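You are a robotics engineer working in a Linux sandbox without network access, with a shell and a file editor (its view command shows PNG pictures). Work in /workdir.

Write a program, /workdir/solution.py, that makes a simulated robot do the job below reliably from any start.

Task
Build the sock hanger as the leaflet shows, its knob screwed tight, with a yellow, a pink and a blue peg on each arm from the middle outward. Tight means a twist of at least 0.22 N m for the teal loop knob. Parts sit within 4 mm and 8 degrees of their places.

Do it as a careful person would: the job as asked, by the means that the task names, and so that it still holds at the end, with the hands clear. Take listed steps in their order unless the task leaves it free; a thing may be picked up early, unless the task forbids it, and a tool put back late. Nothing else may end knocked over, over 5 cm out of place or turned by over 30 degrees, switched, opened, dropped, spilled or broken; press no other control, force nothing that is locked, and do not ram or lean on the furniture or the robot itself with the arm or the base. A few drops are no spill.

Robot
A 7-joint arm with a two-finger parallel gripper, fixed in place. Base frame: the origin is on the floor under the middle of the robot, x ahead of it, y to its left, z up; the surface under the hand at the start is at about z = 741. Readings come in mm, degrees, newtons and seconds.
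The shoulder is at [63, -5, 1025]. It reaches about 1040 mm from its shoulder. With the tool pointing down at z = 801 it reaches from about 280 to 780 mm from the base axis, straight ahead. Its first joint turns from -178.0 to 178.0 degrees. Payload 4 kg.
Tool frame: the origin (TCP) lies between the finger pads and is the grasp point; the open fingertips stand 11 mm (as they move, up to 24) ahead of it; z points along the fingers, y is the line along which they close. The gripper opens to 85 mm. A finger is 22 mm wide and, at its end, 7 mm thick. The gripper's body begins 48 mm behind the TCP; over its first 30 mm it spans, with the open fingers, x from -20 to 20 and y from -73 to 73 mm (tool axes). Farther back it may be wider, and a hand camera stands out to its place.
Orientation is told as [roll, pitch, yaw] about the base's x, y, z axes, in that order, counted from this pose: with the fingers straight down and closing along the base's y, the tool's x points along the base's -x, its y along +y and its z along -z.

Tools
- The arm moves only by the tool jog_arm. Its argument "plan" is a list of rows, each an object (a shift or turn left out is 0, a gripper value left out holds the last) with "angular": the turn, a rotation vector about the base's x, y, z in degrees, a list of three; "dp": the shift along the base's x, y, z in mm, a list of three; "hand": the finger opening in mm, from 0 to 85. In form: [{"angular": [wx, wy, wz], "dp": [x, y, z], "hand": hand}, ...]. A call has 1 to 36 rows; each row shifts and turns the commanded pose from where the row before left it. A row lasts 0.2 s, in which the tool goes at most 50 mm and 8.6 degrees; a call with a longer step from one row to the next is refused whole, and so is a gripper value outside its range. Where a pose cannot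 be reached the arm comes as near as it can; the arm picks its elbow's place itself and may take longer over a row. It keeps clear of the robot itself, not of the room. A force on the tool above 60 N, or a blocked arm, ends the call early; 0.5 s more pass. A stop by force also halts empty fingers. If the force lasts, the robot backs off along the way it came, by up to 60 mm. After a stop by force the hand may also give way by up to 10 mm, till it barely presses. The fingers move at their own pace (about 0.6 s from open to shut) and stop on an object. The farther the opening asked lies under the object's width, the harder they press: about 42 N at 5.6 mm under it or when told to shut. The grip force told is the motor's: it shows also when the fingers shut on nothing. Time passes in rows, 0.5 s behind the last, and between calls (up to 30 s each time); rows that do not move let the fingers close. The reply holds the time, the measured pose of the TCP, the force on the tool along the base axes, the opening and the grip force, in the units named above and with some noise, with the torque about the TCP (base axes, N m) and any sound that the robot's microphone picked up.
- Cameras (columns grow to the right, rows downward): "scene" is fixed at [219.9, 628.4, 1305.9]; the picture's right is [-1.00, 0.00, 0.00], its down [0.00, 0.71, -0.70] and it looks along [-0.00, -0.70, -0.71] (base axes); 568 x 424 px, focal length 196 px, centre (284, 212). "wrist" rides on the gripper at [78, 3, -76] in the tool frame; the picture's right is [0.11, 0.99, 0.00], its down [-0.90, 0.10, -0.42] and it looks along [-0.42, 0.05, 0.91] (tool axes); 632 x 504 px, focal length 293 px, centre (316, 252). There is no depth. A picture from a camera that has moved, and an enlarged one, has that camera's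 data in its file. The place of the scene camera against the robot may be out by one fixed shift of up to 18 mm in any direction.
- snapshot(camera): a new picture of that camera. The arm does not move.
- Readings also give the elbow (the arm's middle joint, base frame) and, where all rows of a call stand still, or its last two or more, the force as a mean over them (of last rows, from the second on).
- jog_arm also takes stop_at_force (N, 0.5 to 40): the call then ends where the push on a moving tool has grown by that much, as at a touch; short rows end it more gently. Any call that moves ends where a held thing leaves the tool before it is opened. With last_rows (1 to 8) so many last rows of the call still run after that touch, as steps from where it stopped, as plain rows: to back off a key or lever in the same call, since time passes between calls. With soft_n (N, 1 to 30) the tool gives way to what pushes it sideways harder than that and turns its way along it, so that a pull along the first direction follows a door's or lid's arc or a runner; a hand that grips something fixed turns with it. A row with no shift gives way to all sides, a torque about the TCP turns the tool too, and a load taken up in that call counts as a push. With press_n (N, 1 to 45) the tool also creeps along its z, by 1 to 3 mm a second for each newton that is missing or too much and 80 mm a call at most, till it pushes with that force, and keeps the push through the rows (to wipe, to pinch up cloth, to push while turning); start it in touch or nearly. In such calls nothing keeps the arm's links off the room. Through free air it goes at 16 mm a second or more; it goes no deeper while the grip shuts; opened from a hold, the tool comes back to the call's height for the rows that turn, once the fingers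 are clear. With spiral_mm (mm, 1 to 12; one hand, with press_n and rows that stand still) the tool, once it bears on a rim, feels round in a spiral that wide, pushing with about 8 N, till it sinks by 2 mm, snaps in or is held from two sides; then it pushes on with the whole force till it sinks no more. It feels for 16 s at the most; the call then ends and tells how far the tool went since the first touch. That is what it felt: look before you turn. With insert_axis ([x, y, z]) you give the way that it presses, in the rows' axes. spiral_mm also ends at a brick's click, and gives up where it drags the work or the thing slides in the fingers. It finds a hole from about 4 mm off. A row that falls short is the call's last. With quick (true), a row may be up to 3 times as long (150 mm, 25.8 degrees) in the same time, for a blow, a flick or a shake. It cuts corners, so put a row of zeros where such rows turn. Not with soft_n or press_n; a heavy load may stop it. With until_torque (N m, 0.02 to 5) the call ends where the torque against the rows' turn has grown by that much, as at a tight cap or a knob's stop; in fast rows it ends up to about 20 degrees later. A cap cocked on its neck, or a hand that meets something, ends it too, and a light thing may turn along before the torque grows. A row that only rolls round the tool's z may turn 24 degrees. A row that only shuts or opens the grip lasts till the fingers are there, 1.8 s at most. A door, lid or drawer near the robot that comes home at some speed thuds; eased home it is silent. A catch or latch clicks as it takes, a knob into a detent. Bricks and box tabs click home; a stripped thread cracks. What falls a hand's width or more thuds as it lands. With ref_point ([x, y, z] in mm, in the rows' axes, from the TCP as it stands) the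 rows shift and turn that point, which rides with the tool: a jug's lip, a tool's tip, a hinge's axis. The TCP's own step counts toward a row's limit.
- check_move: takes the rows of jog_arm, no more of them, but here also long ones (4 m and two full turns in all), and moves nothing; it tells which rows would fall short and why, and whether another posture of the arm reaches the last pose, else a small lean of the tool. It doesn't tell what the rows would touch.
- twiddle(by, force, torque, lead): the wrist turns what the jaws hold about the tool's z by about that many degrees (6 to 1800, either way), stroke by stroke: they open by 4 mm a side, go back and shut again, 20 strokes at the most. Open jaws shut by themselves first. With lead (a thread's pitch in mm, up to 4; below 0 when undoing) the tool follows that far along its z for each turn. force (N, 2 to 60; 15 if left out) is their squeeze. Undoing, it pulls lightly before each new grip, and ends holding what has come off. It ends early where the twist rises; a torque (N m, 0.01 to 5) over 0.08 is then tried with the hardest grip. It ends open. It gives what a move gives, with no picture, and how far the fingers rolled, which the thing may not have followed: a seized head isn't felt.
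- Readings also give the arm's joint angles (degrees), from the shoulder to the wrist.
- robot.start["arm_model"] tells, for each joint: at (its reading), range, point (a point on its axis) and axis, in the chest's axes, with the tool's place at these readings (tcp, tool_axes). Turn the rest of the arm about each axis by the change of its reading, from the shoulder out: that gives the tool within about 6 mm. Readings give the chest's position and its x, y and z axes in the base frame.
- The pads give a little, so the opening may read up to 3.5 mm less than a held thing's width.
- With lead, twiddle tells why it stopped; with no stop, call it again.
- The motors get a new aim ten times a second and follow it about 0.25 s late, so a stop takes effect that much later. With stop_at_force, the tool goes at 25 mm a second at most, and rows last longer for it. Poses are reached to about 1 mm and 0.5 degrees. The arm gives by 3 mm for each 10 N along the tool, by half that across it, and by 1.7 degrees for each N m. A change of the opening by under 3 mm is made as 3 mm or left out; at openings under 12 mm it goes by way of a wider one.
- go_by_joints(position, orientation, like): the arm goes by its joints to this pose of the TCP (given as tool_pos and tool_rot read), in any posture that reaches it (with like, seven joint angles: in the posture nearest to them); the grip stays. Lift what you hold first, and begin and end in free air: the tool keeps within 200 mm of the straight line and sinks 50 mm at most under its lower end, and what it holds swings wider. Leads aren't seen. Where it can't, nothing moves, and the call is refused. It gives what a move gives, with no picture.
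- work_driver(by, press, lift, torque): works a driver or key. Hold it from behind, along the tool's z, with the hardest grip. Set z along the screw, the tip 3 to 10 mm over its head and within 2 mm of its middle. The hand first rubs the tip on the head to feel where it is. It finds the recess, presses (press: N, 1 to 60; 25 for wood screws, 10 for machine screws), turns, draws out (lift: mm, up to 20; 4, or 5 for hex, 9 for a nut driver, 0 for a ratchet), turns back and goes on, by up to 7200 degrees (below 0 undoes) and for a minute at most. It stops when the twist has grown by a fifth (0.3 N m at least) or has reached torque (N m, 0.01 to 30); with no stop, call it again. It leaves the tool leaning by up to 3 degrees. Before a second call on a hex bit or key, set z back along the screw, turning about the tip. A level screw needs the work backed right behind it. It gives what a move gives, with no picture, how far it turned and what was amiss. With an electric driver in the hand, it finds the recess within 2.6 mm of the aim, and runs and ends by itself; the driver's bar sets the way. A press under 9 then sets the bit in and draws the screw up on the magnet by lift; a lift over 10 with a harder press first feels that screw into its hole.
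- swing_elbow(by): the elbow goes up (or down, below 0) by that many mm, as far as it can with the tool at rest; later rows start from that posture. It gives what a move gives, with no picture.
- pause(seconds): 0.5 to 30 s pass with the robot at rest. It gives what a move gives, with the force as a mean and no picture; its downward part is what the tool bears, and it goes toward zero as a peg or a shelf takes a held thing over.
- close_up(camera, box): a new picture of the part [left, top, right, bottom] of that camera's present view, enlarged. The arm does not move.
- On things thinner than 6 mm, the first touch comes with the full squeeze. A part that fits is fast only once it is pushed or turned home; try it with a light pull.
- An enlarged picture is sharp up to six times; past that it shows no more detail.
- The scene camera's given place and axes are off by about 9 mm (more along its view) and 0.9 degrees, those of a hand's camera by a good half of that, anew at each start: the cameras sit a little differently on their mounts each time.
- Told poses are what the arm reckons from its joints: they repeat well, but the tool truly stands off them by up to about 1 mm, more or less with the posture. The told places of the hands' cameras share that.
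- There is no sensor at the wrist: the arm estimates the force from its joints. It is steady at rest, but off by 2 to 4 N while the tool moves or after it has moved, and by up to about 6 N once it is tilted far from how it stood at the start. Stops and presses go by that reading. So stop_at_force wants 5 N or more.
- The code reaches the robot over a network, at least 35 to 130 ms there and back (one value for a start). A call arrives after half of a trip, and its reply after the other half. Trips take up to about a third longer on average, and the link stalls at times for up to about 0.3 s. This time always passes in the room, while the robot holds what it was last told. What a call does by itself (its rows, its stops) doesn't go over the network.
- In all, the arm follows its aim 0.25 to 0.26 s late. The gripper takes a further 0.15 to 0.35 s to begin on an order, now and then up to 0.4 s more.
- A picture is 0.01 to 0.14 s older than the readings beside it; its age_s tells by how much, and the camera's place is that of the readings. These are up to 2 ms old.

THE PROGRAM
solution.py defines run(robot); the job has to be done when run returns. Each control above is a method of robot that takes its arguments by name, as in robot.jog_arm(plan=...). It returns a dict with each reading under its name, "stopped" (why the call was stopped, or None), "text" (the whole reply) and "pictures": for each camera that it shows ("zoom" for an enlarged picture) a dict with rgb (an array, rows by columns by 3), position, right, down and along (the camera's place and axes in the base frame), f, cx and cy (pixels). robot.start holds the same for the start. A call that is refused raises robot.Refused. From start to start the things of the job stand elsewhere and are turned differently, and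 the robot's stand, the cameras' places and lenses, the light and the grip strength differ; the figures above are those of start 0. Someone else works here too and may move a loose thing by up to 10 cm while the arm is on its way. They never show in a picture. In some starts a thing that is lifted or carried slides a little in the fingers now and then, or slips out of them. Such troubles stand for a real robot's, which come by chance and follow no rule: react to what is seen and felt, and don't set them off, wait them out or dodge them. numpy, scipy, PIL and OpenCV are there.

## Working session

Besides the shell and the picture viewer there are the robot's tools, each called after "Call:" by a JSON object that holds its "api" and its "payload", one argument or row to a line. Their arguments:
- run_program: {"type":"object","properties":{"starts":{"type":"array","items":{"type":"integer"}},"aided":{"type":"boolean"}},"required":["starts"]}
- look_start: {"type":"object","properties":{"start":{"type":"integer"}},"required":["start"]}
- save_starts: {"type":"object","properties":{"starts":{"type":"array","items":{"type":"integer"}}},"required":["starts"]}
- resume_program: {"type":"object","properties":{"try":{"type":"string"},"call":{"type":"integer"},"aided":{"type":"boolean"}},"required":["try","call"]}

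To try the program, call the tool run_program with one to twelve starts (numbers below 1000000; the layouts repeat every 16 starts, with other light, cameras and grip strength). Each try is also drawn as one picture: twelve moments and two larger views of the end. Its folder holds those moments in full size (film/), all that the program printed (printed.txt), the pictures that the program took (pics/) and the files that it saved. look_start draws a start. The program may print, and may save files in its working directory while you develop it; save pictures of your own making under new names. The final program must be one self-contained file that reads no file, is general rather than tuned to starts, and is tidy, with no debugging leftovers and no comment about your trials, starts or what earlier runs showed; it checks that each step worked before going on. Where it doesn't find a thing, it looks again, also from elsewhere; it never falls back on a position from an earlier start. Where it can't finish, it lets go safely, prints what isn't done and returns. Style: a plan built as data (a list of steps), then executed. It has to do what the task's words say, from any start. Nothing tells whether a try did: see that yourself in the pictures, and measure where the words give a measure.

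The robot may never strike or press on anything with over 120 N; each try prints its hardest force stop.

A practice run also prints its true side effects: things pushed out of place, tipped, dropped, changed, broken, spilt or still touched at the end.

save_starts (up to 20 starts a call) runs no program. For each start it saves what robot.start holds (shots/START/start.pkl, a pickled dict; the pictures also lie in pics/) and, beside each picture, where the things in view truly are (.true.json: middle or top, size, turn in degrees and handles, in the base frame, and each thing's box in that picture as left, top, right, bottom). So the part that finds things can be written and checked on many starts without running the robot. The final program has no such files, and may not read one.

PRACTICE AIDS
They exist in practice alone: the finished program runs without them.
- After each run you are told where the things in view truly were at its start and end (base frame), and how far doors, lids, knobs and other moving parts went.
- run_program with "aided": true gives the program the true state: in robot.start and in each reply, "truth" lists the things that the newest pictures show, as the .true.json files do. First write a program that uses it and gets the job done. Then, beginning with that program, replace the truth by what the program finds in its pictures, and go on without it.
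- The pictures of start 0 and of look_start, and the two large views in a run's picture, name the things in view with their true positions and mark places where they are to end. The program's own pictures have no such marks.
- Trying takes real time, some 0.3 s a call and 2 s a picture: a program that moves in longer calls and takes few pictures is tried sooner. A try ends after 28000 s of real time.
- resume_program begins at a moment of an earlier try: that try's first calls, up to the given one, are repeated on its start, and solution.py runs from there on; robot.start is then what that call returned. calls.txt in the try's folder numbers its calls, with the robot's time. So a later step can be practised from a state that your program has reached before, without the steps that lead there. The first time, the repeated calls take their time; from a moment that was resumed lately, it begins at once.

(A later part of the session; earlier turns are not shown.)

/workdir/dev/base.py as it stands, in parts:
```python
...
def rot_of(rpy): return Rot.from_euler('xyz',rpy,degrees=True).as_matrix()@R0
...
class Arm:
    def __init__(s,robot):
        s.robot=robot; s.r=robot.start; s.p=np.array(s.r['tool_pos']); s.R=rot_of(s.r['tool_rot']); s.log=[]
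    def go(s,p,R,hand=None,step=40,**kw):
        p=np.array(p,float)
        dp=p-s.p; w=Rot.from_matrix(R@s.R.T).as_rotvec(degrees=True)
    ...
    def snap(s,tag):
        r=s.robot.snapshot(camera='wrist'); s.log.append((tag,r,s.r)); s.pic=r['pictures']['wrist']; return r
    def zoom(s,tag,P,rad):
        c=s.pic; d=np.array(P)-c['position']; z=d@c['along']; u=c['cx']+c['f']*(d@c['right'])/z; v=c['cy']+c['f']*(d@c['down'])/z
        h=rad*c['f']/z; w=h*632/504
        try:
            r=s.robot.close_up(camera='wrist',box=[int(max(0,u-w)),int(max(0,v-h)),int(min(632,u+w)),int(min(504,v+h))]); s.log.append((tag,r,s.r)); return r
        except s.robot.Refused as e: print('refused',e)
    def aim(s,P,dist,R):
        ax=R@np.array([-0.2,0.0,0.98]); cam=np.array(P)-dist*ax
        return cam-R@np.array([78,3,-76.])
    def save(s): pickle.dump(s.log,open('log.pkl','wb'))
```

```bash
cd /workdir && cut -c1-420 runs/005_start6/printed.txt; ls runs/005_start6; cat runs/005_start6/calls.txt | head -8; cat > dev/mont.py <<'E'
import sys,cv2,numpy as np
def mont(ims,cols,out='/tmp/a.png',w=None):
    ims=[cv2.imread(i) if isinstance(i,str) else i for i in ims]
    w=w or ims[0].shape[1]; h=int(ims[0].shape[0]*w/ims[0].shape[1])
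    ims=[cv2.resize(i,(w,h),interpolation=cv2.INTER_AREA) for i in ims]
    while len(ims)%cols: ims.append(np.zeros_like(ims[0]))
    cv2.imwrite(out,np.vstack([np.hstack(ims[i:i+cols]) for i in range(0,len(ims),cols)]))
if __name__=='__main__': mont(sys.argv[3:],int(sys.argv[1]),w=int(sys.argv[2]))
E
python3 -c "
import pickle,sys
sys.path.insert(0,'dev')
from mont import *
L=pickle.load(open('runs/005_start6/log.pkl','rb'))
g=lambda t:[list(r['pictures'].values())[0]['rgb'][:,:,::-1] for tag,r,_ in L if tag==t]
mont(g('hub')+g('hubz')+g('pegz'),3,w=560)
mont(g('knob')+g('knobz')+g('coverz')+g('armz'),3,'/tmp/b.png',w=500)
"
```

```text
/workdir/runs/005_start6 True 2
go [ 417.  137. 1011.] err [-0.6 -0.4  0.1] [ 0.1 -0.1  0. ] [18.1, 12.3, -3.2, 99.3, 0.7, 68.3, 158.5] None [-0.6, -1.7, 0.5]
go [ 382.6  102.1 1011. ] err [0.56 1.14 0.2 ] [0. 0. 0.] [22.2, 6.6, 5.3, 106.2, -0.7, 67.2, 83.4] None [1.4, -2.4, -1.2]
go [ 342.3  129.8 1011. ] err [-0.07 -0.22 -0.4 ] [ 0.   0.  -0.2] [29.8, 2.9, 5.7, 110.5, -0.3, 66.6, -4.1] None [-1.0, -2.3, 1.8]
taken ['stopped', 'text', 'taken', 'truth', 'pictures']
8.0336012840271
go [450.1 -44.3 997. ] err [ 0.04  0.24 -0.2 ] [-0.03  0.09  0.1 ] [11.0, 14.7, 22.4, 99.8, -6.0, 66.8, 33.1] None [0.5, -0.5, 0.5]
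go [471.3 -58.9 997. ] err [0.66 0.44 0.2 ] [0.19 0.07 0.1 ] [-4.3, 17.3, 5.4, 95.1, -1.9, 67.8, 120.4] None [3.0, -1.4, 2.1]
go [410.7 -33.9 990. ] err [-0.61 -0.26  0.19] [-0.19  0.03 -0.07] [-5.3, -2.9, -1.4, 124.4, 3.5, 38.7, 171.5] None [-0.1, -1.3, -0.3]
go [518.9 468.3 990. ] err [ 0.76 -0.64  0.8 ] [0.  0.  0.2] [41.0, 55.7, -19.2, 29.1, 15.9, 96.4, 149.9] None [-0.1, -2.3, 0.1]
go [507.4 447.9 990. ] err [ 0.3   1.09 -1.1 ] [ 0.05 -0.09  0.1 ] [43.3, 49.6, -5.4, 40.4, 4.2, 90.0, 73.3] None [0.0, -2.1, 0.5]
go [483.9 458.6 990. ] err [-0.71  0.    0.2 ] [-0.15  0.26 -0.3 ] [50.7, 47.6, 10.3, 44.1, -7.7, 89.0, -13.8] None [0.0, -1.9, 0.6]
{'stopped': None, 'text': 'would fall short: row 1 (row 1: joint 4 at its end (1 is at the shoulder); short by 389.0 mm and 0.0 degrees; no clear posture reaches the last pose from here)', 'would fall short': 'row 1 (row 1: joint 4 at its end (1 is at the shoulder); short by 389.0 mm and 0.0 degrees; no clear posture reaches the last pose from here)', 'truth': [{'name': 'sock hanger stand', 'centre': [379.0, 140.0, 8
{'stopped': None, 'text': 'would fall short: row 1, 2 (row 1: joint 6, 7 at its end (1 is at the shoulder); short by 1.0 mm and 13.0 degrees; another posture of the arm reaches the last pose)', 'would fall short': 'row 1, 2 (row 1: joint 6, 7 at its end (1 is at the shoulder); short by 1.0 mm and 13.0 degrees; another posture of the arm reaches the last pose)', 'truth': [{'name': 'sock hanger stand', 'centre': [379.0
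34.03561282157898
calls.txt
film
film.png
log.pkl
pics
printed.txt
solution.py
1 1.8 s jog_arm
2 1.9 s snapshot
3 2.0 s close_up
4 4.9 s jog_arm
5 5.0 s snapshot
6 5.2 s close_up
7 8.0 s jog_arm
8 8.2 s snapshot
```

View /tmp/a.png

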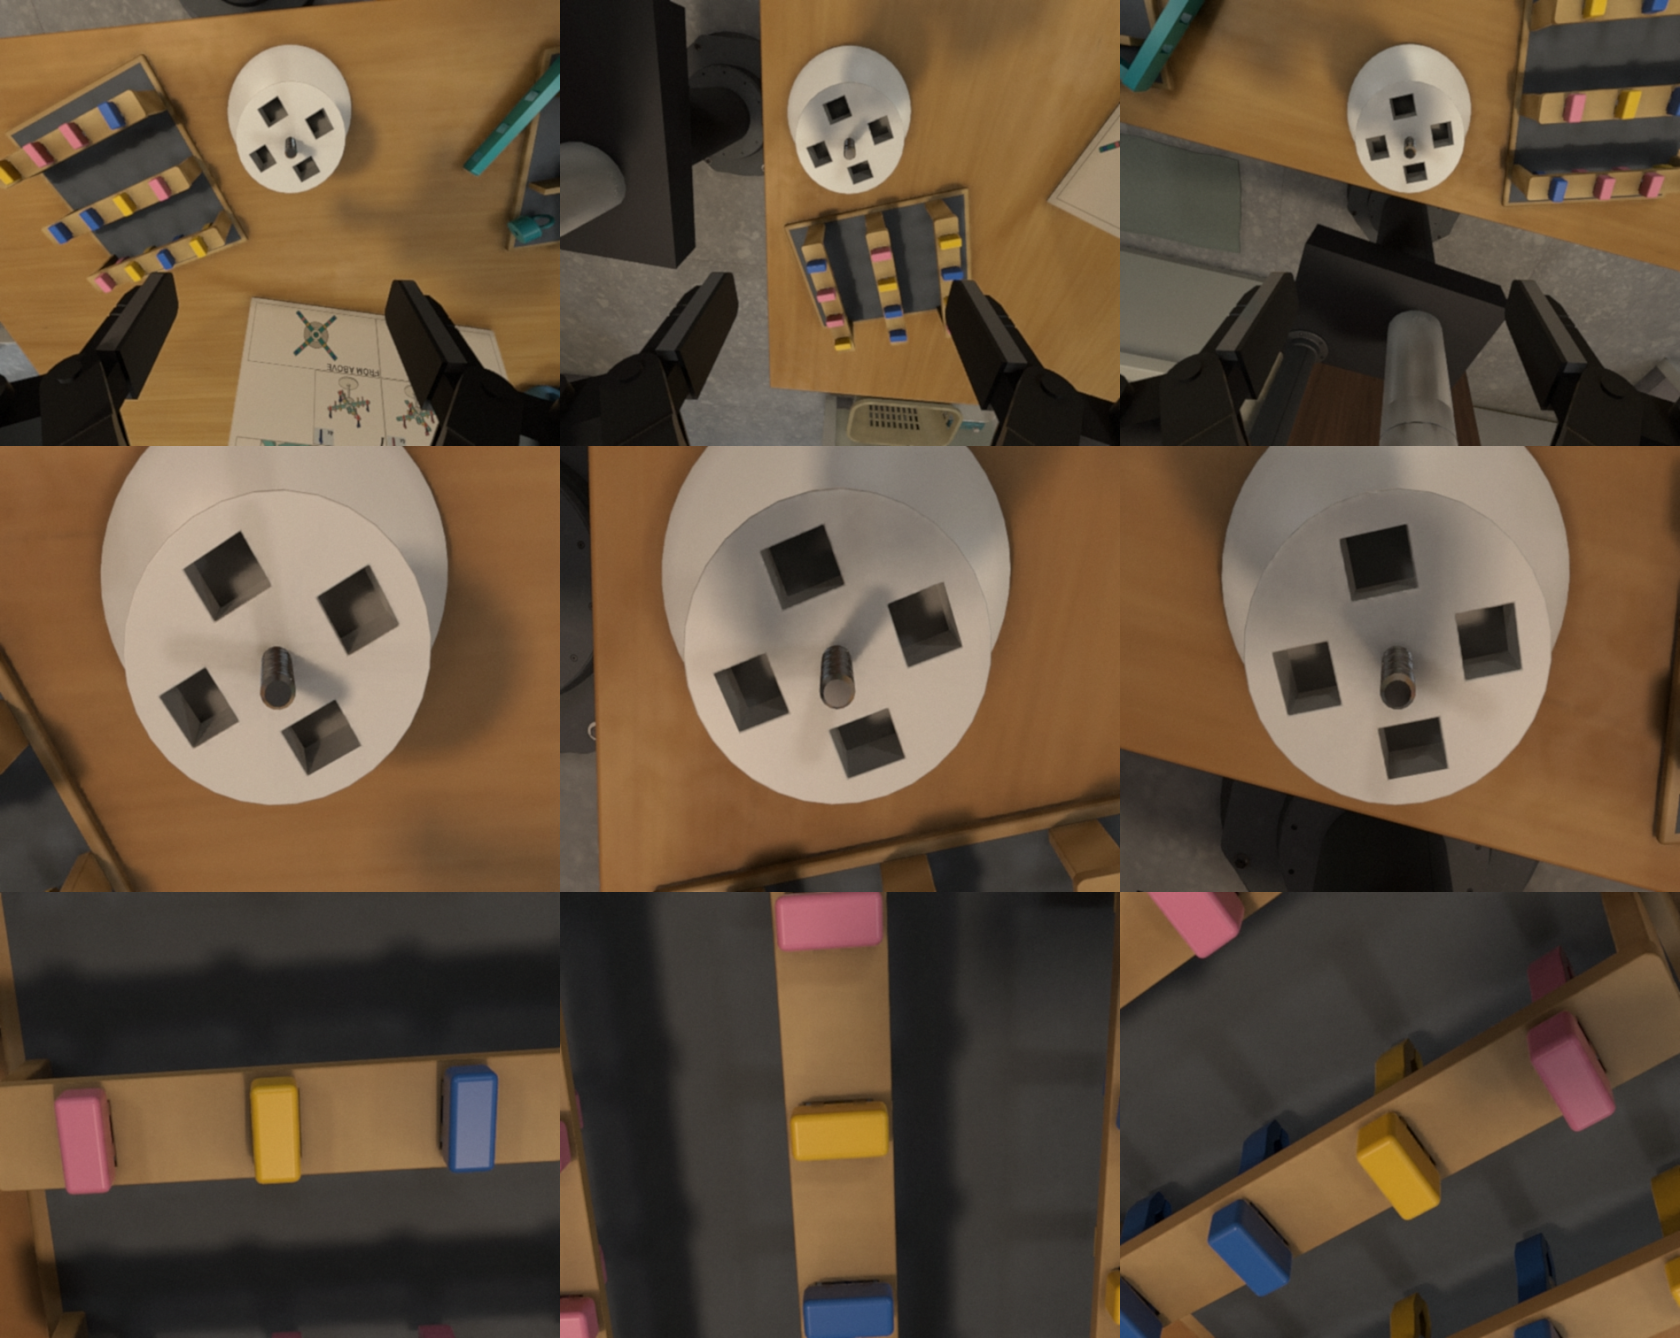

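View /tmp/b.png

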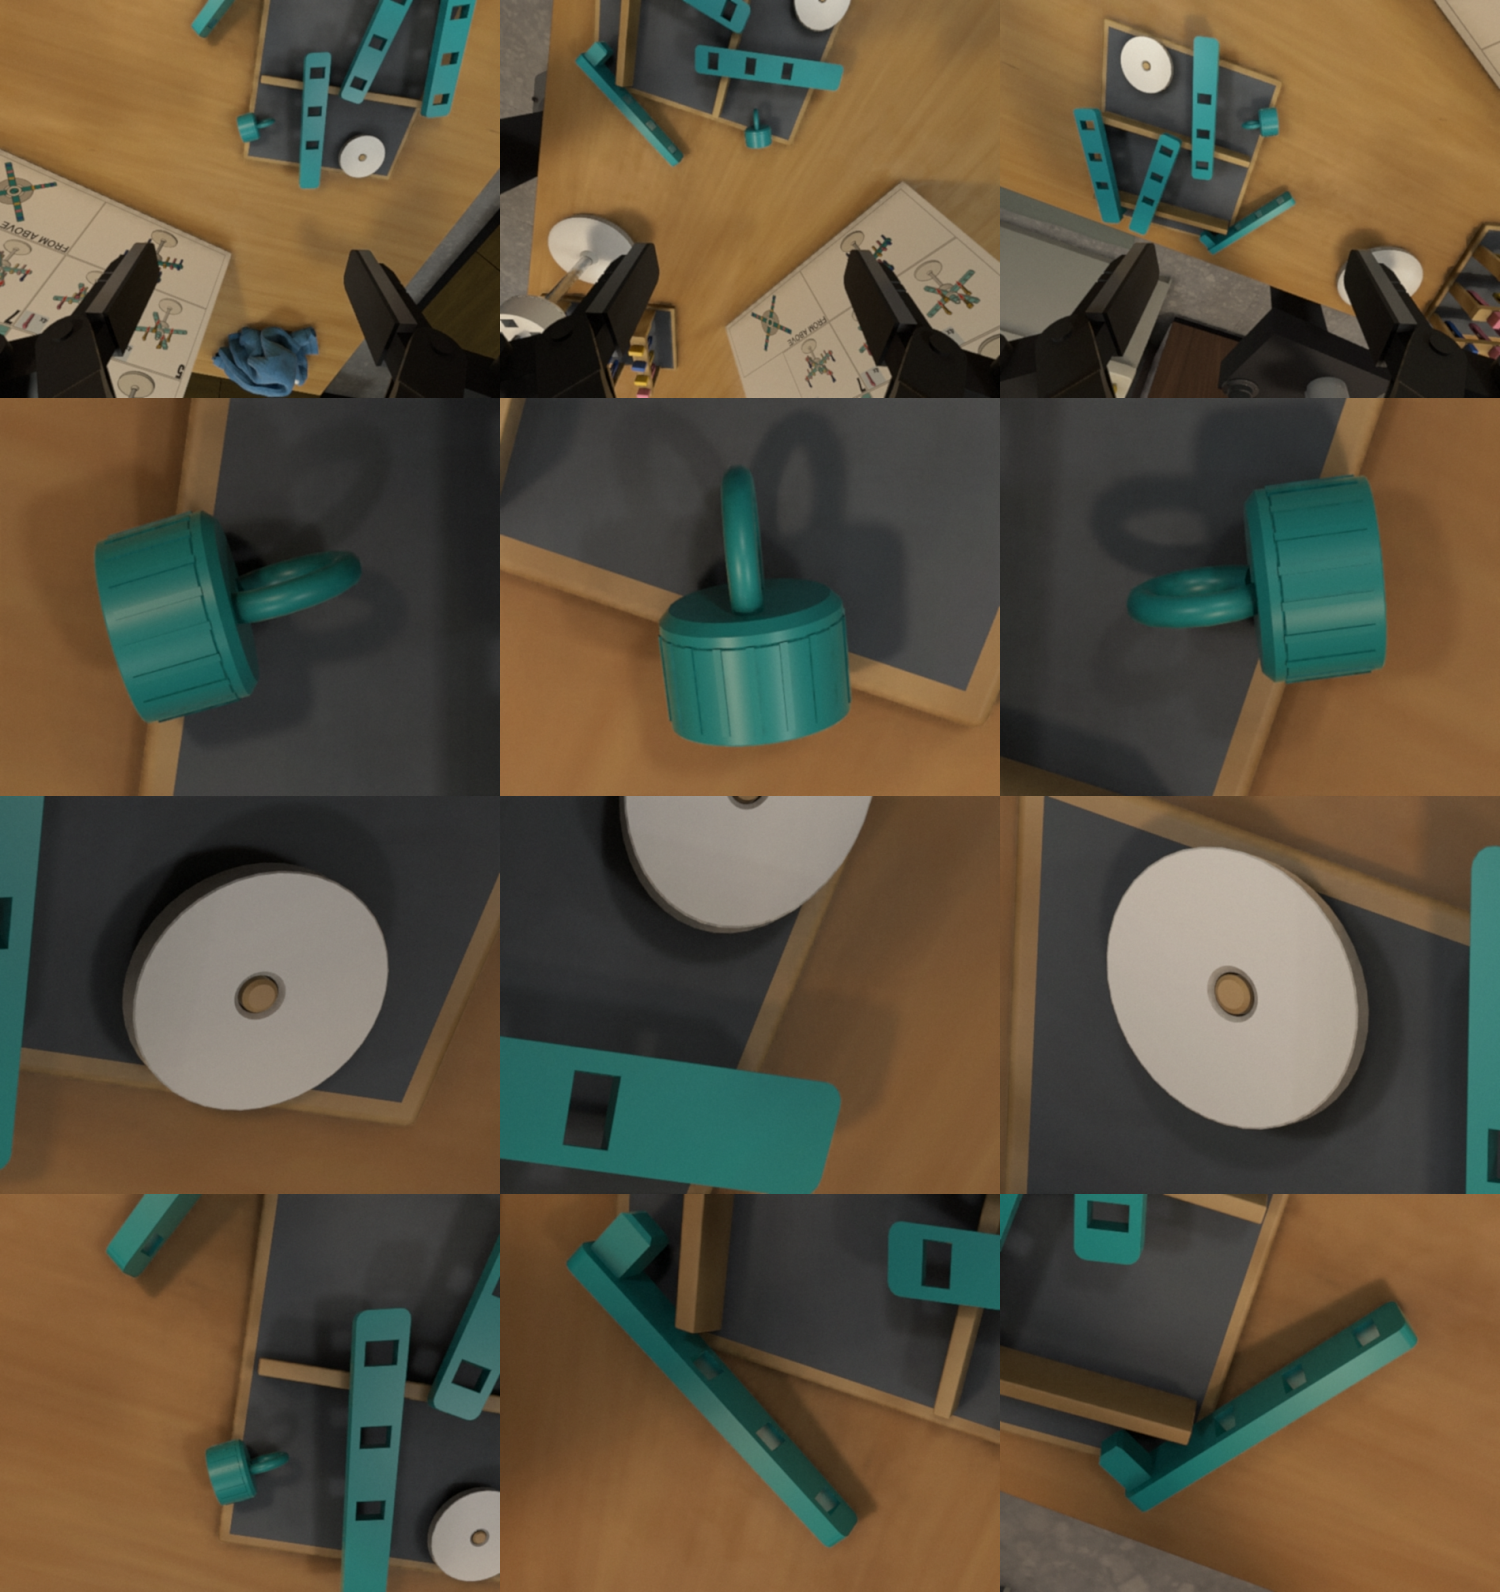

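```bash
cd /workdir && cat dev/base.py > solution.py; cat >> solution.py <<'E'
def scene_zoom(a,tag,P,rad):
    c=a.robot.start['pictures']['scene']; d=np.array(P)-c['position']; z=d@c['along']; u=c['cx']+c['f']*(d@c['right'])/z; v=c['cy']+c['f']*(d@c['down'])/z
    h=rad*c['f']/z; w=h*568/424
    r=a.robot.close_up(camera='scene',box=[int(max(0,u-w)),int(max(0,v-h)),int(min(568,u+w)),int(min(424,v+h))]); a.log.append((tag,r,a.r))
def run(robot):
    a=Arm(robot); T=robot.start['truth']
    g=lambda n:[(np.array(t['centre']),t['yaw']) for t in T if n in t['name']]
    st=g('stand')[0][0]; hub=st+[0,0,65]
    for rpy,d,off in (([0,0,0],200,[0,0,0]),([0,0,0],200,[-70,-90,0]),([0,0,0],200,[-70,90,0]),([0,0,0],280,[-110,0,0]),([0,-25,0],200,[0,0,0]),([0,0,-90],200,[0,0,0]),([0,-25,-90],200,[0,0,0]),([0,0,-180],200,[0,0,0]),([0,0,-270],200,[0,0,0]),([0,-25,-270],200,[0,0,0])):
        R=rot_of(rpy); a.go(a.aim(hub,d,R)+off,R); r=a.snap('hub'); a.zoom('hubz',hub,50)
    print('pause',robot.pause(seconds=1)['tool_pos'],robot.pause(seconds=1)['tool_pos'])
    for dp in ([0,0,0],[0,0,0],[.3,0,0],[.3,0,0],[.3,0,0],[-.3,0,0],[-.3,0,0],[-.3,0,0],[0,1,0],[0,-1,0],[0,0,1],[0,0,-1],[0,0,20],[0,0,-20],[0,0,0],[20,0,0],[-20,0,0]):
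        r=robot.jog_arm(plan=[{'dp':dp}]); print(dp,r['tool_pos'],r['tool_rot'],r['ft_force'],r['wrist_torque'],r['time'])
    a.p=np.array(r['tool_pos'])
    a.go([480,0,1050],rot_of([0,0,-150]))
    pg,yw=g('peg')[2]
    R=rot_of([0,0,yw-90]); a.go(pg+[0,0,100],R,hand=36); a.snap('pre'); a.go(pg+[0,0,40],R,stop_at_force=10); a.snap('pre'); a.zoom('z',a.p+[0,0,-10],35)
    r=a.go(a.p,R,hand=0); print(r['text'])
    a.go(pg+[0,0,130],R,step=10); a.snap('held'); a.zoom('z',a.p+[0,0,-30],42)
    a.go([400,0,1100],R)
    show=np.array([260,450,1150.])
    for rpy in ([0,0,-90],[45,0,0],[0,45,-90]):
        R=rot_of(rpy); a.go(show,R); scene_zoom(a,'s',a.p+R@[0,0,35],42)
        scene_zoom(a,'g',a.p+R@[0,0,-60],130)
    a.save()
E
```

```text
(no output)
```

Call:
{"api": "run_program", "payload": {
  "starts": [0],
  "aided": true
}}

```text
start 0: the program ran to its end; ended at 68 s after 69 calls; force stops 0; side effects: socks peg yellow2 is still touched; picture: runs/006_start0/film.png
truly, at the start (base frame, mm): sock hanger stand middle [478.0, 185.0, 838.0], turned -121.0 degrees; teal hanger arm middle [538.0, 578.0, 772.0], turned 1.0 degrees; teal hanger arm middle [517.0, 518.0, 772.0], turned -13.0 degrees; teal hanger arm middle [515.0, 463.0, 772.0], turned 0.0 degrees; teal hanger arm middle [493.0, 413.0, 772.0], turned -13.0 degrees; white hub cover middle [664.0, 506.0, 763.0], turned 47.0 degrees; teal loop knob middle [637.0, 412.0, 773.0], turned 55.0 degrees; yellow hanging peg middle [563.0, -141.0, 790.0], turned 71.0 degrees; yellow hanging peg middle [392.0, -140.0, 790.0], turned -116.0 degrees; yellow hanging peg middle [499.0, -71.0, 790.0], turned 73.0 degrees; yellow hanging peg middle [591.0, -49.0, 790.0], turned 73.0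 degrees; pink hanging peg middle [420.0, -47.0, 790.0], turned -103.0 degrees; pink hanging peg middle [549.0, -187.0, 790.0], turned 73.0 degrees; pink hanging peg middle [406.0, -94.0, 790.0], turned 66.0 degrees; pink hanging peg middle [513.0, -25.0, 790.0], turned 73.0 degrees; blue hanging peg middle [470.0, -163.0, 790.0], turned 74.0 degrees
truly, at the end (base frame, mm): sock hanger stand middle [478.0, 185.0, 838.0], turned -121.0 degrees; teal hanger arm middle [538.0, 578.0, 772.0], turned 1.0 degrees; teal hanger arm middle [517.0, 518.0, 772.0], turned -13.0 degrees; teal hanger arm middle [515.0, 463.0, 772.0], turned 0.0 degrees; teal hanger arm middle [493.0, 413.0, 772.0], turned -13.0 degrees; white hub cover middle [664.0, 506.0, 763.0], turned 47.0 degrees; teal loop knob middle [637.0, 412.0, 773.0], turned 55.0 degrees; yellow hanging peg middle [563.0, -141.0, 790.0], turned 70.0 degrees; yellow hanging peg middle [259.0, 480.0, 1120.0], turned 0.0 degrees; yellow hanging peg middle [591.0, -49.0, 790.0], turned 73.0 degrees; pink hanging peg middle [513.0, -25.0, 790.0], turned 73.0 degrees; blue hanging peg middle [470.0, -163.0, 790.0], turned 74.0 degrees; blue hanging peg middle [577.0, -95.0, 790.0], turned 64.0 degrees; blue hanging peg middle [435.0, -2.0, 790.0], turned -102.0 degrees
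028.3] [-0.3, -24.8, 90.0] [-0.3, -1.0, 1.7] [-0.01, 0.07, -0.08] 33.0
[0, 1, 0] [481.4, 170.4, 1028.6] [-0.3, -24.8, 90.0] [-0.4, -1.7, 1.6] [0.11, 0.08, -0.09] 33.7
[0, -1, 0] [481.4, 169.1, 1028.5] [-0.3, -24.8, 90.0] [-0.8, -1.7, 1.9] [0.11, 0.07, -0.07] 34.5
[0, 0, 1] [481.6, 169.2, 1029.7] [-0.3, -24.8, 90.0] [-1.1, -1.2, 1.6] [-0.01, 0.08, -0.05] 35.3
[0, 0, -1] [481.7, 169.3, 1028.3] [-0.3, -24.8, 90.0] [-1.1, -0.1, 1.4] [-0.15, 0.08, -0.07] 36.0
[0, 0, 20] [481.0, 169.3, 1049.4] [-0.3, -24.8, 90.0] [1.3, 0.1, 3.0] [-0.25, 0.43, 0.0] 36.8
[0, 0, -20] [480.9, 169.1, 1028.4] [-0.2, -24.8, 90.0] [1.6, 0.8, 3.4] [-0.29, 0.4, -0.04] 37.6
[0, 0, 0] [480.8, 169.3, 1028.9] [-0.3, -24.8, 90.0] [1.5, 1.3, 3.4] [-0.37, 0.37, -0.04] 38.4
[20, 0, 0] [500.9, 169.2, 1028.6] [-0.2, -24.8, 90.0] [1.3, -1.5, 2.3] [-0.05, 0.27, -0.02] 39.1
[-20, 0, 0] [481.5, 169.3, 1029.1] [-0.4, -24.8, 90.0] [1.4, -1.1, 0.7] [0.04, 0.33, 0.13] 39.9
go [ 480.    0. 1050.] err [ 0.1 -0.6 -0.8] [-0.17 -0.1   0.2 ] [13.2, 15.7, 17.8, 88.0, -4.7, 77.0, 35.2] None [2.2, 0.8, 2.1]
go [499. -71. 890.] err [-1.1  0.8 -1.1] [0.03 0.1  0.1 ] [-14.2, 28.6, -7.1, 100.3, 4.3, 51.4, 168.4] None [0.7, 1.8, 3.4]
go [499. -71. 830.] err [0.3 0.6 1.4] [ 0.   0.  -0.1] [-19.4, 35.0, -14.8, 103.7, 12.4, 42.9, 160.9] None [-0.2, 0.4, 3.3]
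go [499.3 -70.4 831.4] err [0.3 0.3 1.4] [ 0.1  -0.03  0.  ] [-19.5, 34.9, -15.0, 103.6, 12.3, 43.0, 161.0] None [-1.6, 1.8, 6.1]
time: 52.1
tool_pos: [499.6, -70.1, 832.8]
tool_rot: [0.1, 0.0, -17.0]
ft_force: [-1.6, 1.8, 6.1]
wrist_torque: [0.02, 0.08, 0.04]
opening: 11.5
grasp_force: 42.3
joint angles: [-19.5, 34.9, -15.0, 103.6, 12.3, 43.0, 161.0]
elbow: [284.0, -84.9, 1371.0]
joints allow a turn about the tool's z of: [360.0, -60.0]
chest position: [-0.0, -0.0, 1024.8]
chest axes: [[1.0, 0.0, 0.0001], [0.0, 1.0, 0.0], [-0.0001, 0.0, 1.0]]
go [499. -71. 920.] err [-0.2 -1.4 -1.8] [ 0.   0.  -0.1] [-22.0, 27.3, -18.0, 97.5, 9.7, 56.7, 163.4] None [-0.5, -1.9, 2.6]
go [ 400.    0. 1100.] err [ 0.5  0.1 -0.9] [ 0.12  0.07 -0.1 ] [-21.1, 4.9, -22.8, 92.0, 1.8, 83.5, 161.1] None [0.1, 0.3, 0.4]
go [ 260.  450. 1150.] err [-1.3  0.8  0. ] [-0.2 -0.2  0.4] [65.7, 26.0, -1.0, 53.7, 0.7, 100.5, 23.9] None [-0.8, 0.9, 2.3]
go [ 260.  450. 1150.] err [ 0.9 -1.1  0.4] [-0.5  0.5 -0.1] [44.0, 0.5, -4.7, 103.3, -39.3, 47.3, 150.8] None [0.6, 0.1, 3.0]
go [ 260.  450. 1150.] err [-0.4  0.8  0.2] [-0.4  -0.14 -0.24] [43.6, 0.3, -5.9, 103.6, -38.7, 46.2, 60.2] None [0.6, 0.6, 2.8]
```

```bash
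cd /workdir; d=$(ls -d runs/* | tail -1); cut -c1-220 $d/printed.txt; python3 -c "
import pickle,sys
sys.path.insert(0,'dev')
from mont import *
L=pickle.load(open('$d/log.pkl','rb'))
g=lambda t:[list(r['pictures'].values())[0]['rgb'][:,:,::-1] for tag,r,_ in L if tag==t]
mont(g('held')+g('z')+g('s')+g('g'),3,w=540)
"
```

```text
go [ 516.  182. 1023.] err [0.1 1.2 0.4] [ 0.1 -0.1  0.1] [15.6, 26.5, -9.8, 76.6, 4.4, 77.2, 154.7] None [0.1, -0.8, 1.7]
go [ 446.   92. 1023.] err [-0.7 -0.5 -0.1] [ 0.2 -0.2  0.1] [5.3, 13.8, -9.8, 95.3, 2.3, 70.9, 164.5] None [-1.1, 1.2, 1.8]
go [ 446.  272. 1023.] err [ 0.9 -0.5 -0.1] [-0.2  0.1 -0.1] [26.7, 24.5, -12.7, 80.2, 5.5, 76.2, 140.2] None [1.1, -0.5, 1.2]
go [ 390.   182.  1101.4] err [-0.6 -0.5 -0.4] [ 0.   0.  -0.1] [18.2, 9.2, -12.6, 86.5, 2.0, 84.5, 149.0] None [0.5, 0.4, 0.7]
go [ 461.7  182.  1027.8] err [ 0.17  0.1  -0.02] [-0.09  0.2  -0.34] [22.4, 6.5, -12.5, 109.0, 21.6, 46.1, 132.5] None [0.3, 0.6, 2.6]
go [ 475.  147. 1023.] err [0.9 0.8 0. ] [ 0.  -0.2 -0. ] [20.8, 19.2, 2.0, 87.3, -0.6, 73.3, 71.2] None [2.1, 0.6, 3.2]
go [ 475.   201.3 1027.8] err [-0.3  -1.37  0.28] [-0.1   0.09 -0.04] [40.6, 32.2, 3.9, 71.0, 17.7, 92.4, 51.2] None [-0.8, 1.9, 1.4]
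go [ 440.  188. 1023.] err [-0.1  0.  -0.3] [-0.2  0.1  0.4] [41.3, 17.5, 20.4, 90.8, -6.1, 73.0, -19.6] None [0.9, 2.4, 2.5]
go [ 481.  223. 1023.] err [-0.7  0.4 -0.6] [-0.1 -0.2 -0.3] [52.6, 26.5, 38.9, 81.4, -16.5, 77.7, -103.5] None [0.5, 0.0, 3.2]
go [ 481.   168.7 1027.8] err [ 0.2  -0.23  0.78] [ 0.   -0.27 -0.13] [30.4, 19.5, 34.8, 94.7, -37.6, 74.1, -74.8] None [0.3, -1.3, 2.4]
pause [481.4, 168.2, 1028.7] [481.4, 168.2, 1028.7]
[0, 0, 0] [481.5, 169.5, 1028.8] [-0.3, -24.8, 90.0] [-0.1, -0.8, 2.8] [-0.09, 0.07, -0.09] 27.5
[0, 0, 0] [481.5, 169.3, 1028.8] [-0.3, -24.8, 90.0] [-0.2, -1.0, 2.7] [-0.04, 0.06, -0.1] 28.3
[0.3, 0, 0] [481.5, 169.3, 1028.8] [-0.3, -24.8, 90.0] [-0.1, -0.9, 2.9] [-0.07, 0.08, -0.09] 29.1
[0.3, 0, 0] [481.5, 169.3, 1028.8] [-0.3, -24.8, 90.0] [-0.2, -0.8, 2.8] [-0.09, 0.07, -0.09] 29.9
[0.3, 0, 0] [482.6, 169.3, 1028.6] [-0.3, -24.8, 90.0] [-0.3, -1.3, 2.4] [0.0, 0.08, -0.08] 30.6
[-0.3, 0, 0] [481.3, 169.0, 1028.3] [-0.3, -24.8, 90.0] [-0.3, -1.0, 1.9] [-0.04, 0.09, -0.08] 31.4
[-0.3, 0, 0] [481.3, 169.0, 1028.4] [-0.3, -24.8, 90.0] [-0.2, -1.1, 1.8] [-0.02, 0.1, -0.07] 32.2
[-0.3, 0, 0] [481.3, 169.0, 1028.3] [-0.3, -24.8, 90.0] [-0.3, -1.0, 1.7] [-0.01, 0.07, -0.08] 33.0
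[0, 1, 0] [481.4, 170.4, 1028.6] [-0.3, -24.8, 90.0] [-0.4, -1.7, 1.6] [0.11, 0.08, -0.09] 33.7
[0, -1, 0] [481.4, 169.1, 1028.5] [-0.3, -24.8, 90.0] [-0.8, -1.7, 1.9] [0.11, 0.07, -0.07] 34.5
[0, 0, 1] [481.6, 169.2, 1029.7] [-0.3, -24.8, 90.0] [-1.1, -1.2, 1.6] [-0.01, 0.08, -0.05] 35.3
[0, 0, -1] [481.7, 169.3, 1028.3] [-0.3, -24.8, 90.0] [-1.1, -0.1, 1.4] [-0.15, 0.08, -0.07] 36.0
[0, 0, 20] [481.0, 169.3, 1049.4] [-0.3, -24.8, 90.0] [1.3, 0.1, 3.0] [-0.25, 0.43, 0.0] 36.8
[0, 0, -20] [480.9, 169.1, 1028.4] [-0.2, -24.8, 90.0] [1.6, 0.8, 3.4] [-0.29, 0.4, -0.04] 37.6
[0, 0, 0] [480.8, 169.3, 1028.9] [-0.3, -24.8, 90.0] [1.5, 1.3, 3.4] [-0.37, 0.37, -0.04] 38.4
[20, 0, 0] [500.9, 169.2, 1028.6] [-0.2, -24.8, 90.0] [1.3, -1.5, 2.3] [-0.05, 0.27, -0.02] 39.1
[-20, 0, 0] [481.5, 169.3, 1029.1] [-0.4, -24.8, 90.0] [1.4, -1.1, 0.7] [0.04, 0.33, 0.13] 39.9
go [ 480.    0. 1050.] err [ 0.1 -0.6 -0.8] [-0.17 -0.1   0.2 ] [13.2, 15.7, 17.8, 88.0, -4.7, 77.0, 35.2] None [2.2, 0.8, 2.1]
go [499. -71. 890.] err [-1.1  0.8 -1.1] [0.03 0.1  0.1 ] [-14.2, 28.6, -7.1, 100.3, 4.3, 51.4, 168.4] None [0.7, 1.8, 3.4]
go [499. -71. 830.] err [0.3 0.6 1.4] [ 0.   0.  -0.1] [-19.4, 35.0, -14.8, 103.7, 12.4, 42.9, 160.9] None [-0.2, 0.4, 3.3]
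go [499.3 -70.4 831.4] err [0.3 0.3 1.4] [ 0.1  -0.03  0.  ] [-19.5, 34.9, -15.0, 103.6, 12.3, 43.0, 161.0] None [-1.6, 1.8, 6.1]
time: 52.1
tool_pos: [499.6, -70.1, 832.8]
tool_rot: [0.1, 0.0, -17.0]
ft_force: [-1.6, 1.8, 6.1]
wrist_torque: [0.02, 0.08, 0.04]
opening: 11.5
grasp_force: 42.3
joint angles: [-19.5, 34.9, -15.0, 103.6, 12.3, 43.0, 161.0]
elbow: [284.0, -84.9, 1371.0]
joints allow a turn about the tool's z of: [360.0, -60.0]
chest position: [-0.0, -0.0, 1024.8]
chest axes: [[1.0, 0.0, 0.0001], [0.0, 1.0, 0.0], [-0.0001, 0.0, 1.0]]
go [499. -71. 920.] err [-0.2 -1.4 -1.8] [ 0.   0.  -0.1] [-22.0, 27.3, -18.0, 97.5, 9.7, 56.7, 163.4] None [-0.5, -1.9, 2.6]
go [ 400.    0. 1100.] err [ 0.5  0.1 -0.9] [ 0.12  0.07 -0.1 ] [-21.1, 4.9, -22.8, 92.0, 1.8, 83.5, 161.1] None [0.1, 0.3, 0.4]
go [ 260.  450. 1150.] err [-1.3  0.8  0. ] [-0.2 -0.2  0.4] [65.7, 26.0, -1.0, 53.7, 0.7, 100.5, 23.9] None [-0.8, 0.9, 2.3]
go [ 260.  450. 1150.] err [ 0.9 -1.1  0.4] [-0.5  0.5 -0.1] [44.0, 0.5, -4.7, 103.3, -39.3, 47.3, 150.8] None [0.6, 0.1, 3.0]
go [ 260.  450. 1150.] err [-0.4  0.8  0.2] [-0.4  -0.14 -0.24] [43.6, 0.3, -5.9, 103.6, -38.7, 46.2, 60.2] None [0.6, 0.6, 2.8]
```

View /tmp/a.png

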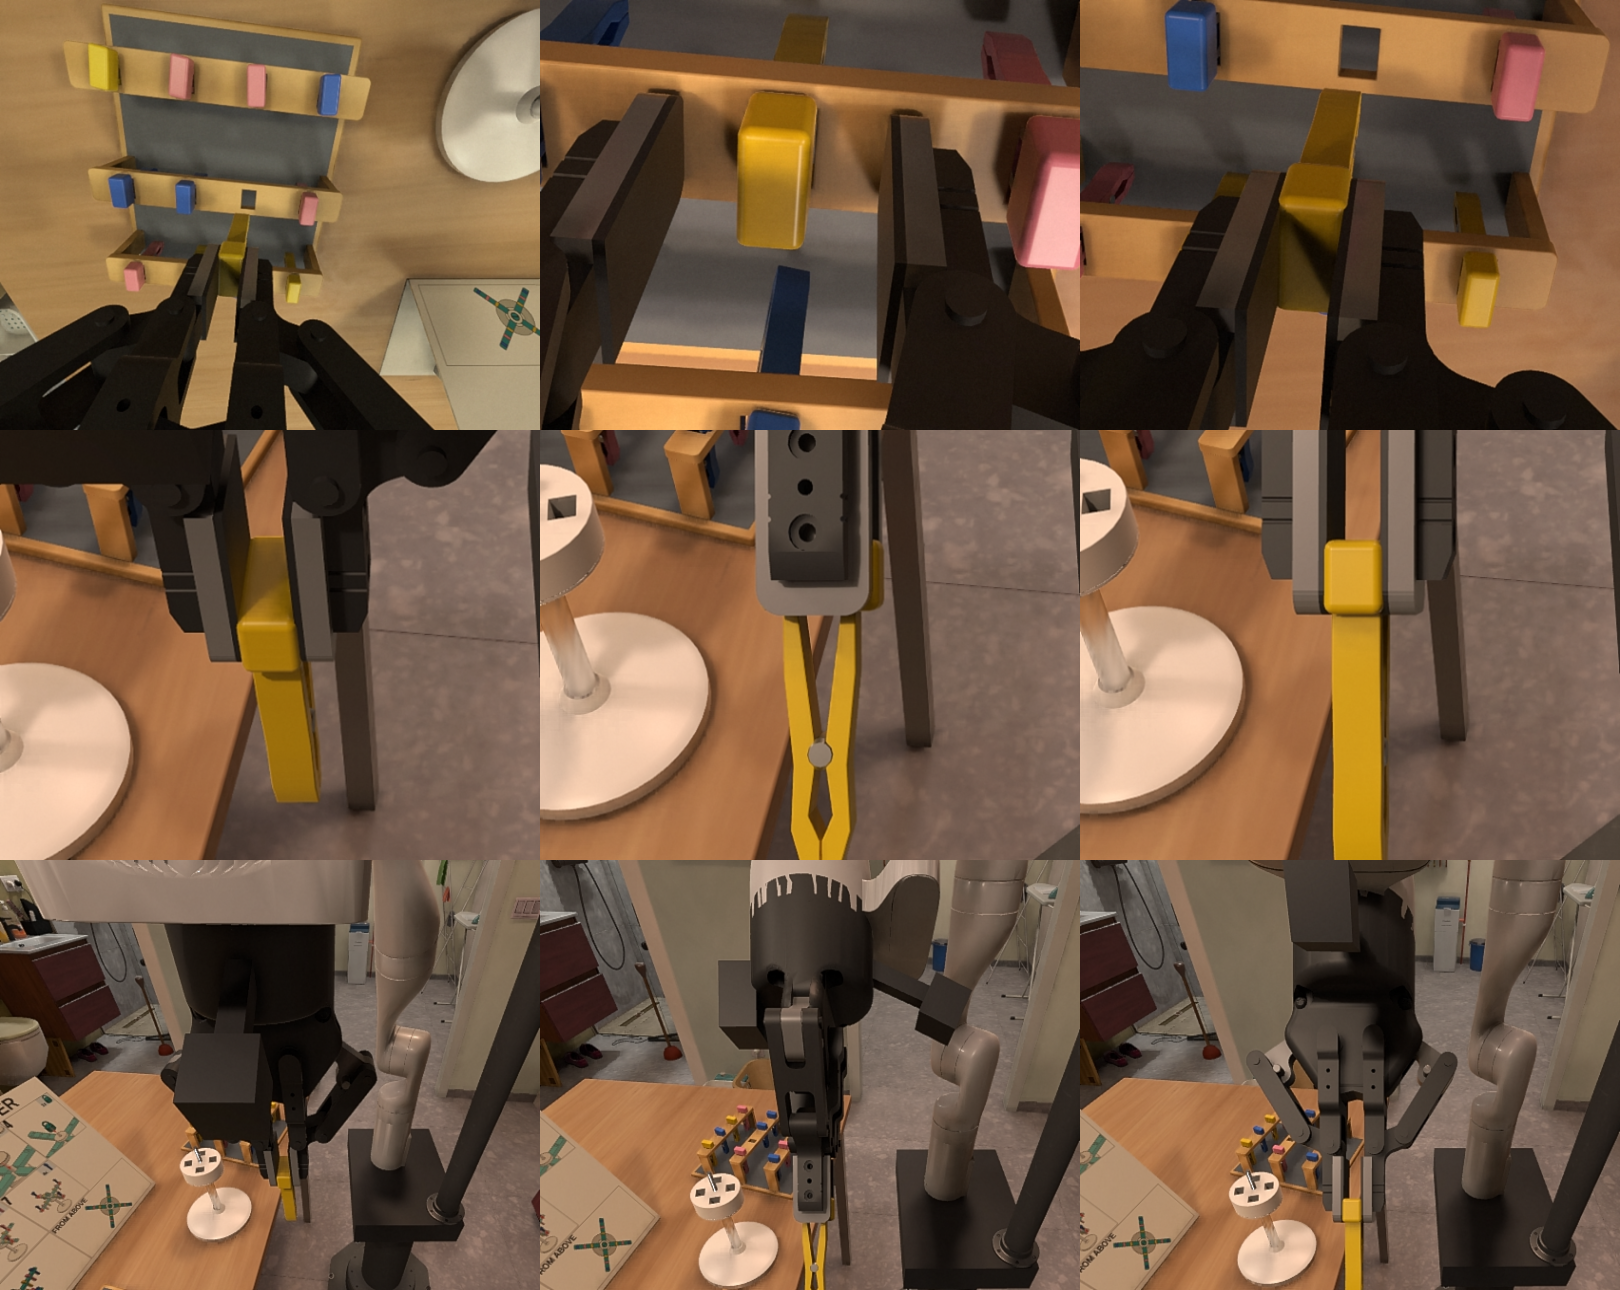

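```bash
cd /workdir && cat > dev/cal0.py <<'E'
import pickle,sys,numpy as np,cv2
sys.path.insert(0,'dev')
from base import *
from scipy.optimize import least_squares
from scipy.ndimage import map_coordinates,gaussian_filter
def cam(pic,c):
    A=np.stack([pic['right'],pic['down'],pic['along']],1); u,_,vt=np.linalg.svd(A); A=u@vt
    return A@Rot.from_rotvec(np.radians(c[3:6])).as_matrix(), pic['position']+A@c[:3]
def proj(pic,c,P):
    A,p=cam(pic,c); d=(P-p)@A; x=d[:,:2]/d[:,2:]
    if len(c)>6: x=x*(1+c[6]+c[7]*(x**2).sum(1,keepdims=True))
    return x*pic['f']+[pic['cx'],pic['cy']]
def hubpts(q):
    x,y,z,yaw,r,w,w2=q; P=[];N=[]
    for k in range(4):
        a=np.radians(yaw+90*k); e=np.array([np.cos(a),np.sin(a),0]); f=np.array([-e[1],e[0],0]); c=np.array([x,y,z])+r*e
        for n,t,h in ((e,f,w),(-e,f,w),(f,e,w2),(-f,e,w2)):
            for s in np.linspace(-5.5,5.5,7): P.append(c+n*h/2+t*s); N.append((t,n))
    N=np.array(N)
    return np.array(P),N[:,0],N[:,1]
def search(img,uv,n,rng):
    s=np.arange(-rng,rng+.01,.5); pts=uv[:,None]+s[None,:,None]*n[:,None]
    v=map_coordinates(img,[pts[...,1]-.5,pts[...,0]-.5],order=1,mode='nearest'); g=np.gradient(v,axis=1)
    k=np.clip(g.argmax(1),1,len(s)-2); i=np.arange(len(k)); a,b,c=g[i,k-1],g[i,k],g[i,k+1]
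    return s[k]+.5*np.clip(.5*(a-c)/(a-2*b+c-1e-9),-1,1),b
def run(path,q,extra=False,show=True):
    L=pickle.load(open(path,'rb'))
    V=[(r['pictures']['zoom'],rr) for t,r,rr in L if t=='hubz']
    if show:
      for p,rr in V[:4]:
        R=rot_of(rr['tool_rot']); print((R.T@(p['position']-rr['tool_pos'])).round(2),(R.T@p['along']).round(4),p['f'])
    V=[v[0] for v in V]
    G=[gaussian_filter(p['rgb'].astype(float).mean(2),1.2) for p in V]
    nc=8 if extra else 6
    x=np.r_[np.zeros(nc),q]
    for rng in (25,15,8,4,4):
        obs=[]
        for p,g in zip(V,G):
            P,T,N=hubpts(x[nc:]); uv=proj(p,x[:nc],P); t=proj(p,x[:nc],P+T*.1)-uv; n=np.c_[-t[:,1],t[:,0]]; n/=np.linalg.norm(n,axis=1,keepdims=True)
            n*=np.sign(((proj(p,x[:nc],P+N*.1)-uv)*n).sum(1))[:,None]
            if rng==25:
                best=max(((dx,dy) for dx in range(-60,61,3) for dy in range(-60,61,3)),key=lambda d:(map_coordinates(g,(uv+d+4*n).T[::-1],order=0)-map_coordinates(g,(uv+d-4*n).T[::-1],order=0)).sum())
                uv=uv+best; d,w=search(g,uv,n,10)
            else: d,w=search(g,uv,n,rng)
            obs.append((uv+d[:,None]*n,n))
        def res(x):
            P,_,_=hubpts(x[nc:])
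            return np.concatenate([((proj(p,x[:nc],P)-o)*n).sum(1) for p,(o,n) in zip(V,obs)]+[x[:3]/5,x[3:6]/.6])
        s=least_squares(res,x,loss='soft_l1'); x=s.x
    print('cal',x[:nc].round(3),'hub',x[nc:].round(2))
    r=s.fun[:-6].reshape(len(V),-1)
    out=[]
    for p,(o,n),rr in zip(V,obs,r):
        sh=np.linalg.lstsq(n,rr,rcond=None)[0]; d=np.linalg.norm(p['position']-x[nc:nc+3])
        out.append(((sh*d/p['f']).round(2).tolist(),float(np.median(abs(rr-n@sh)).round(2))))
    print(out)
    return x
if __name__=='__main__':
    run('runs/006_start0/log.pkl',[478,185,896,-121+45,25,16,16])
    run('runs/006_start0/log.pkl',[478,185,896,-121+45,25,16,16],True,False)
    run('runs/005_start6/log.pkl',[379,140,884,168+45,25,16,16],False,False)
E
python3 dev/cal0.py
```

```text
[ 77.16   3.67 -77.33] [-0.4196  0.049   0.9063] 984.6
[ 77.32   3.91 -77.96] [-0.4193  0.0483  0.9066] 1153.3
[ 77.04   3.8  -77.48] [-0.4199  0.0498  0.9062] 1108.5
[ 76.71   3.67 -77.7 ] [-0.4195  0.0473  0.9065] 1604.6
cal [ 6.18   3.99  -0.18   0.306  0.068  0.079] hub [478.01 186.25 900.62 -76.09  23.1   14.37  16.31]
[([-0.13, 0.01], 0.12), ([-0.23, -0.0], 0.3), ([-0.21, 0.02], 0.17), ([0.2, 0.0], 0.16), ([-0.13, -0.38], 0.22), ([0.02, -0.1], 0.17), ([0.33, 0.06], 0.15), ([0.0, -0.06], 0.15), ([-0.01, 0.13], 0.15), ([0.23, 0.37], 0.34)]
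cal [ 6.168  3.623 -1.633  0.218  0.068  0.087  0.01  -0.015] hub [478.   186.24 900.57 -76.1   23.11  14.38  16.32]
[([-0.15, -0.0], 0.16), ([-0.12, 0.0], 0.24), ([-0.13, 0.04], 0.3), ([0.11, -0.0], 0.34), ([-0.14, -0.38], 0.31), ([0.01, -0.1], 0.13), ([0.32, 0.04], 0.2), ([-0.0, -0.06], 0.21), ([-0.02, 0.11], 0.12), ([0.23, 0.33], 0.44)]
cal [-1.032  2.805 -3.608 -0.107  1.018 -1.53 ] hub [379.02 140.13 889.68 215.03  23.32  14.39  16.41]
[([-0.02, -0.06], 0.16), ([0.09, 0.05], 0.14), ([-0.07, 0.02], 0.15)]
```

```bash
cd /workdir && python3 - <<'E'
s=open('dev/base.py').read()
s=s.replace("""        s.p=np.array(s.r['tool_pos']); s.R=rot_of(s.r['tool_rot'])
        print('go',p.round(1),'err',(s.p-p).round(2),Rot.from_matrix(s.R@R.T).as_rotvec(degrees=True).round(2),s.r['joint angles'],s.r['stopped'],s.r['ft_force'])
""","""        m=np.array(s.r['tool_pos']); M=rot_of(s.r['tool_rot'])
        print('go',p.round(1),'err',(m-p).round(1),s.r['stopped'],s.r['ft_force'],s.r['opening'],[(k,v) for k,v in s.r.items() if 'sound' in k or 'heard' in k])
        s.p,s.R=(m,M) if s.r['stopped'] else (p,R)
""")
s+='''
def scene_zoom(a,tag,P,rad):
    c=a.scene; d=np.array(P)-c['position']; z=d@c['along']; u=c['cx']+c['f']*(d@c['right'])/z; v=c['cy']+c['f']*(d@c['down'])/z
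    h=rad*c['f']/z; w=h*568/424
    r=a.robot.close_up(camera='scene',box=[int(max(0,u-w)),int(max(0,v-h)),int(min(568,u+w)),int(min(424,v+h))]); a.log.append((tag,r,a.r))
'''
s=s.replace("s.log=[]","s.log=[]; s.scene=robot.snapshot(camera='scene')['pictures']['scene']")
open('dev/base.py','w').write(s)
E
cat dev/base.py > solution.py; cat >> solution.py <<'E'
def run(robot):
    a=Arm(robot); T=robot.start['truth']
    g=lambda n:[(np.array(t['centre']),t['yaw']) for t in T if n in t['name']]
    show=np.array([270,440,1140.])
    am,yw=g('arm')[3]; e=np.array([np.cos(np.radians(yw)),np.sin(np.radians(yw)),0])
    for rpy in ([0,0,0],[0,0,-100],[25,0,-100]):
        R=rot_of(rpy); a.go(a.aim(am,230,R),R); robot.pause(seconds=.5); a.snap('arm'); a.zoom('armz',am+[0,0,17],85)
    R=rot_of([0,0,yw]); p=am-35*e+[0,0,27]
    a.go(p+[0,0,50],R,hand=42); a.go(p,R,stop_at_force=12); a.go(p,R,hand=0); a.go(p+[0,0,60],R,step=10)
    a.snap('held'); a.zoom('z',a.p+[0,0,-25]-20*e,40)
    a.go(p+[0,0,250],R)
    for rpy in ([45,0,0],[0,45,-90],[90,0,0]):
        R=rot_of(rpy); a.go(show,R); scene_zoom(a,'s',a.p+R@[25,0,30],36)
    R=rot_of([0,0,yw]); a.go(p+[0,0,250],R); a.go(p+[0,0,10],R); a.go(p+[0,0,1],R,step=2,stop_at_force=8); a.go(a.p,R,hand=42); a.go(p+[0,0,100],R)
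    for n,dz,op in (('knob',3,55),('cover',12,75)):
        c=g(n)[0][0]; R=rot_of([0,-25,35]); p=c+R@[0,0,-15]+[0,0,dz-12]
        a.go(p+[-20,-15,50],R,hand=op); robot.pause(seconds=.5); a.snap(n); a.zoom('z',c,35); a.go(p,R,stop_at_force=12); a.go(a.p,R,hand=0); a.go(a.p+[0,0,50],R,step=5)
        a.snap('held'); a.zoom('z',a.p+R@[0,0,15],35)
        a.go([450,400,1050],R)
        R2=rot_of([0,0,0]); R2=Rot.from_euler('x',100,degrees=True).as_matrix()@rot_of([0,-25,0]); a.go(show,R2); scene_zoom(a,'s',a.p+R2@[0,0,15],40)
        a.go([450,400,1050],R); a.go(p+[0,0,50],R); a.go(p+[0,0,12],R); a.go(p+[0,0,1],R,step=2,stop_at_force=8); a.go(a.p,R,hand=op); a.go(p+[-20,-15,60],R)
    a.go([450,400,1050],R)
    R=rot_of([0,0,-90]); hub=np.array([478,186,910.])
    R=rot_of([0,-50,-90]); a.go([478,330,1000],R); a.go(a.aim(hub,190,R),R); robot.pause(seconds=.5); a.snap('stud'); a.zoom('z',hub,42)
    R=rot_of([0,0,-90]); a.go([478,186,1050],R)
    rng=np.random.default_rng(0); out=[]
    for k in range(12):
        p=np.array([478,186,1050.])+rng.uniform(-40,40,3); a.go(p,R); E=[np.array(a.r['tool_pos'])-p]
        r=robot.pause(seconds=.5); E.append(np.array(r['tool_pos'])-p)
        for n in (1,1,3,8,20):
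            r=robot.jog_arm(plan=[{}]*n); E.append(np.array(r['tool_pos'])-p)
        for n in range(5):
            r=robot.jog_arm(plan=[{'dp':[0,0,-1]}]*3); p=p+[0,0,-3]; E.append(np.array(r['tool_pos'])-p)
        a.p=p; out.append(E)
    np.save('settle.npy',out)
    a.save(); print(' '*2000)
E
```

```text
(no output)
```

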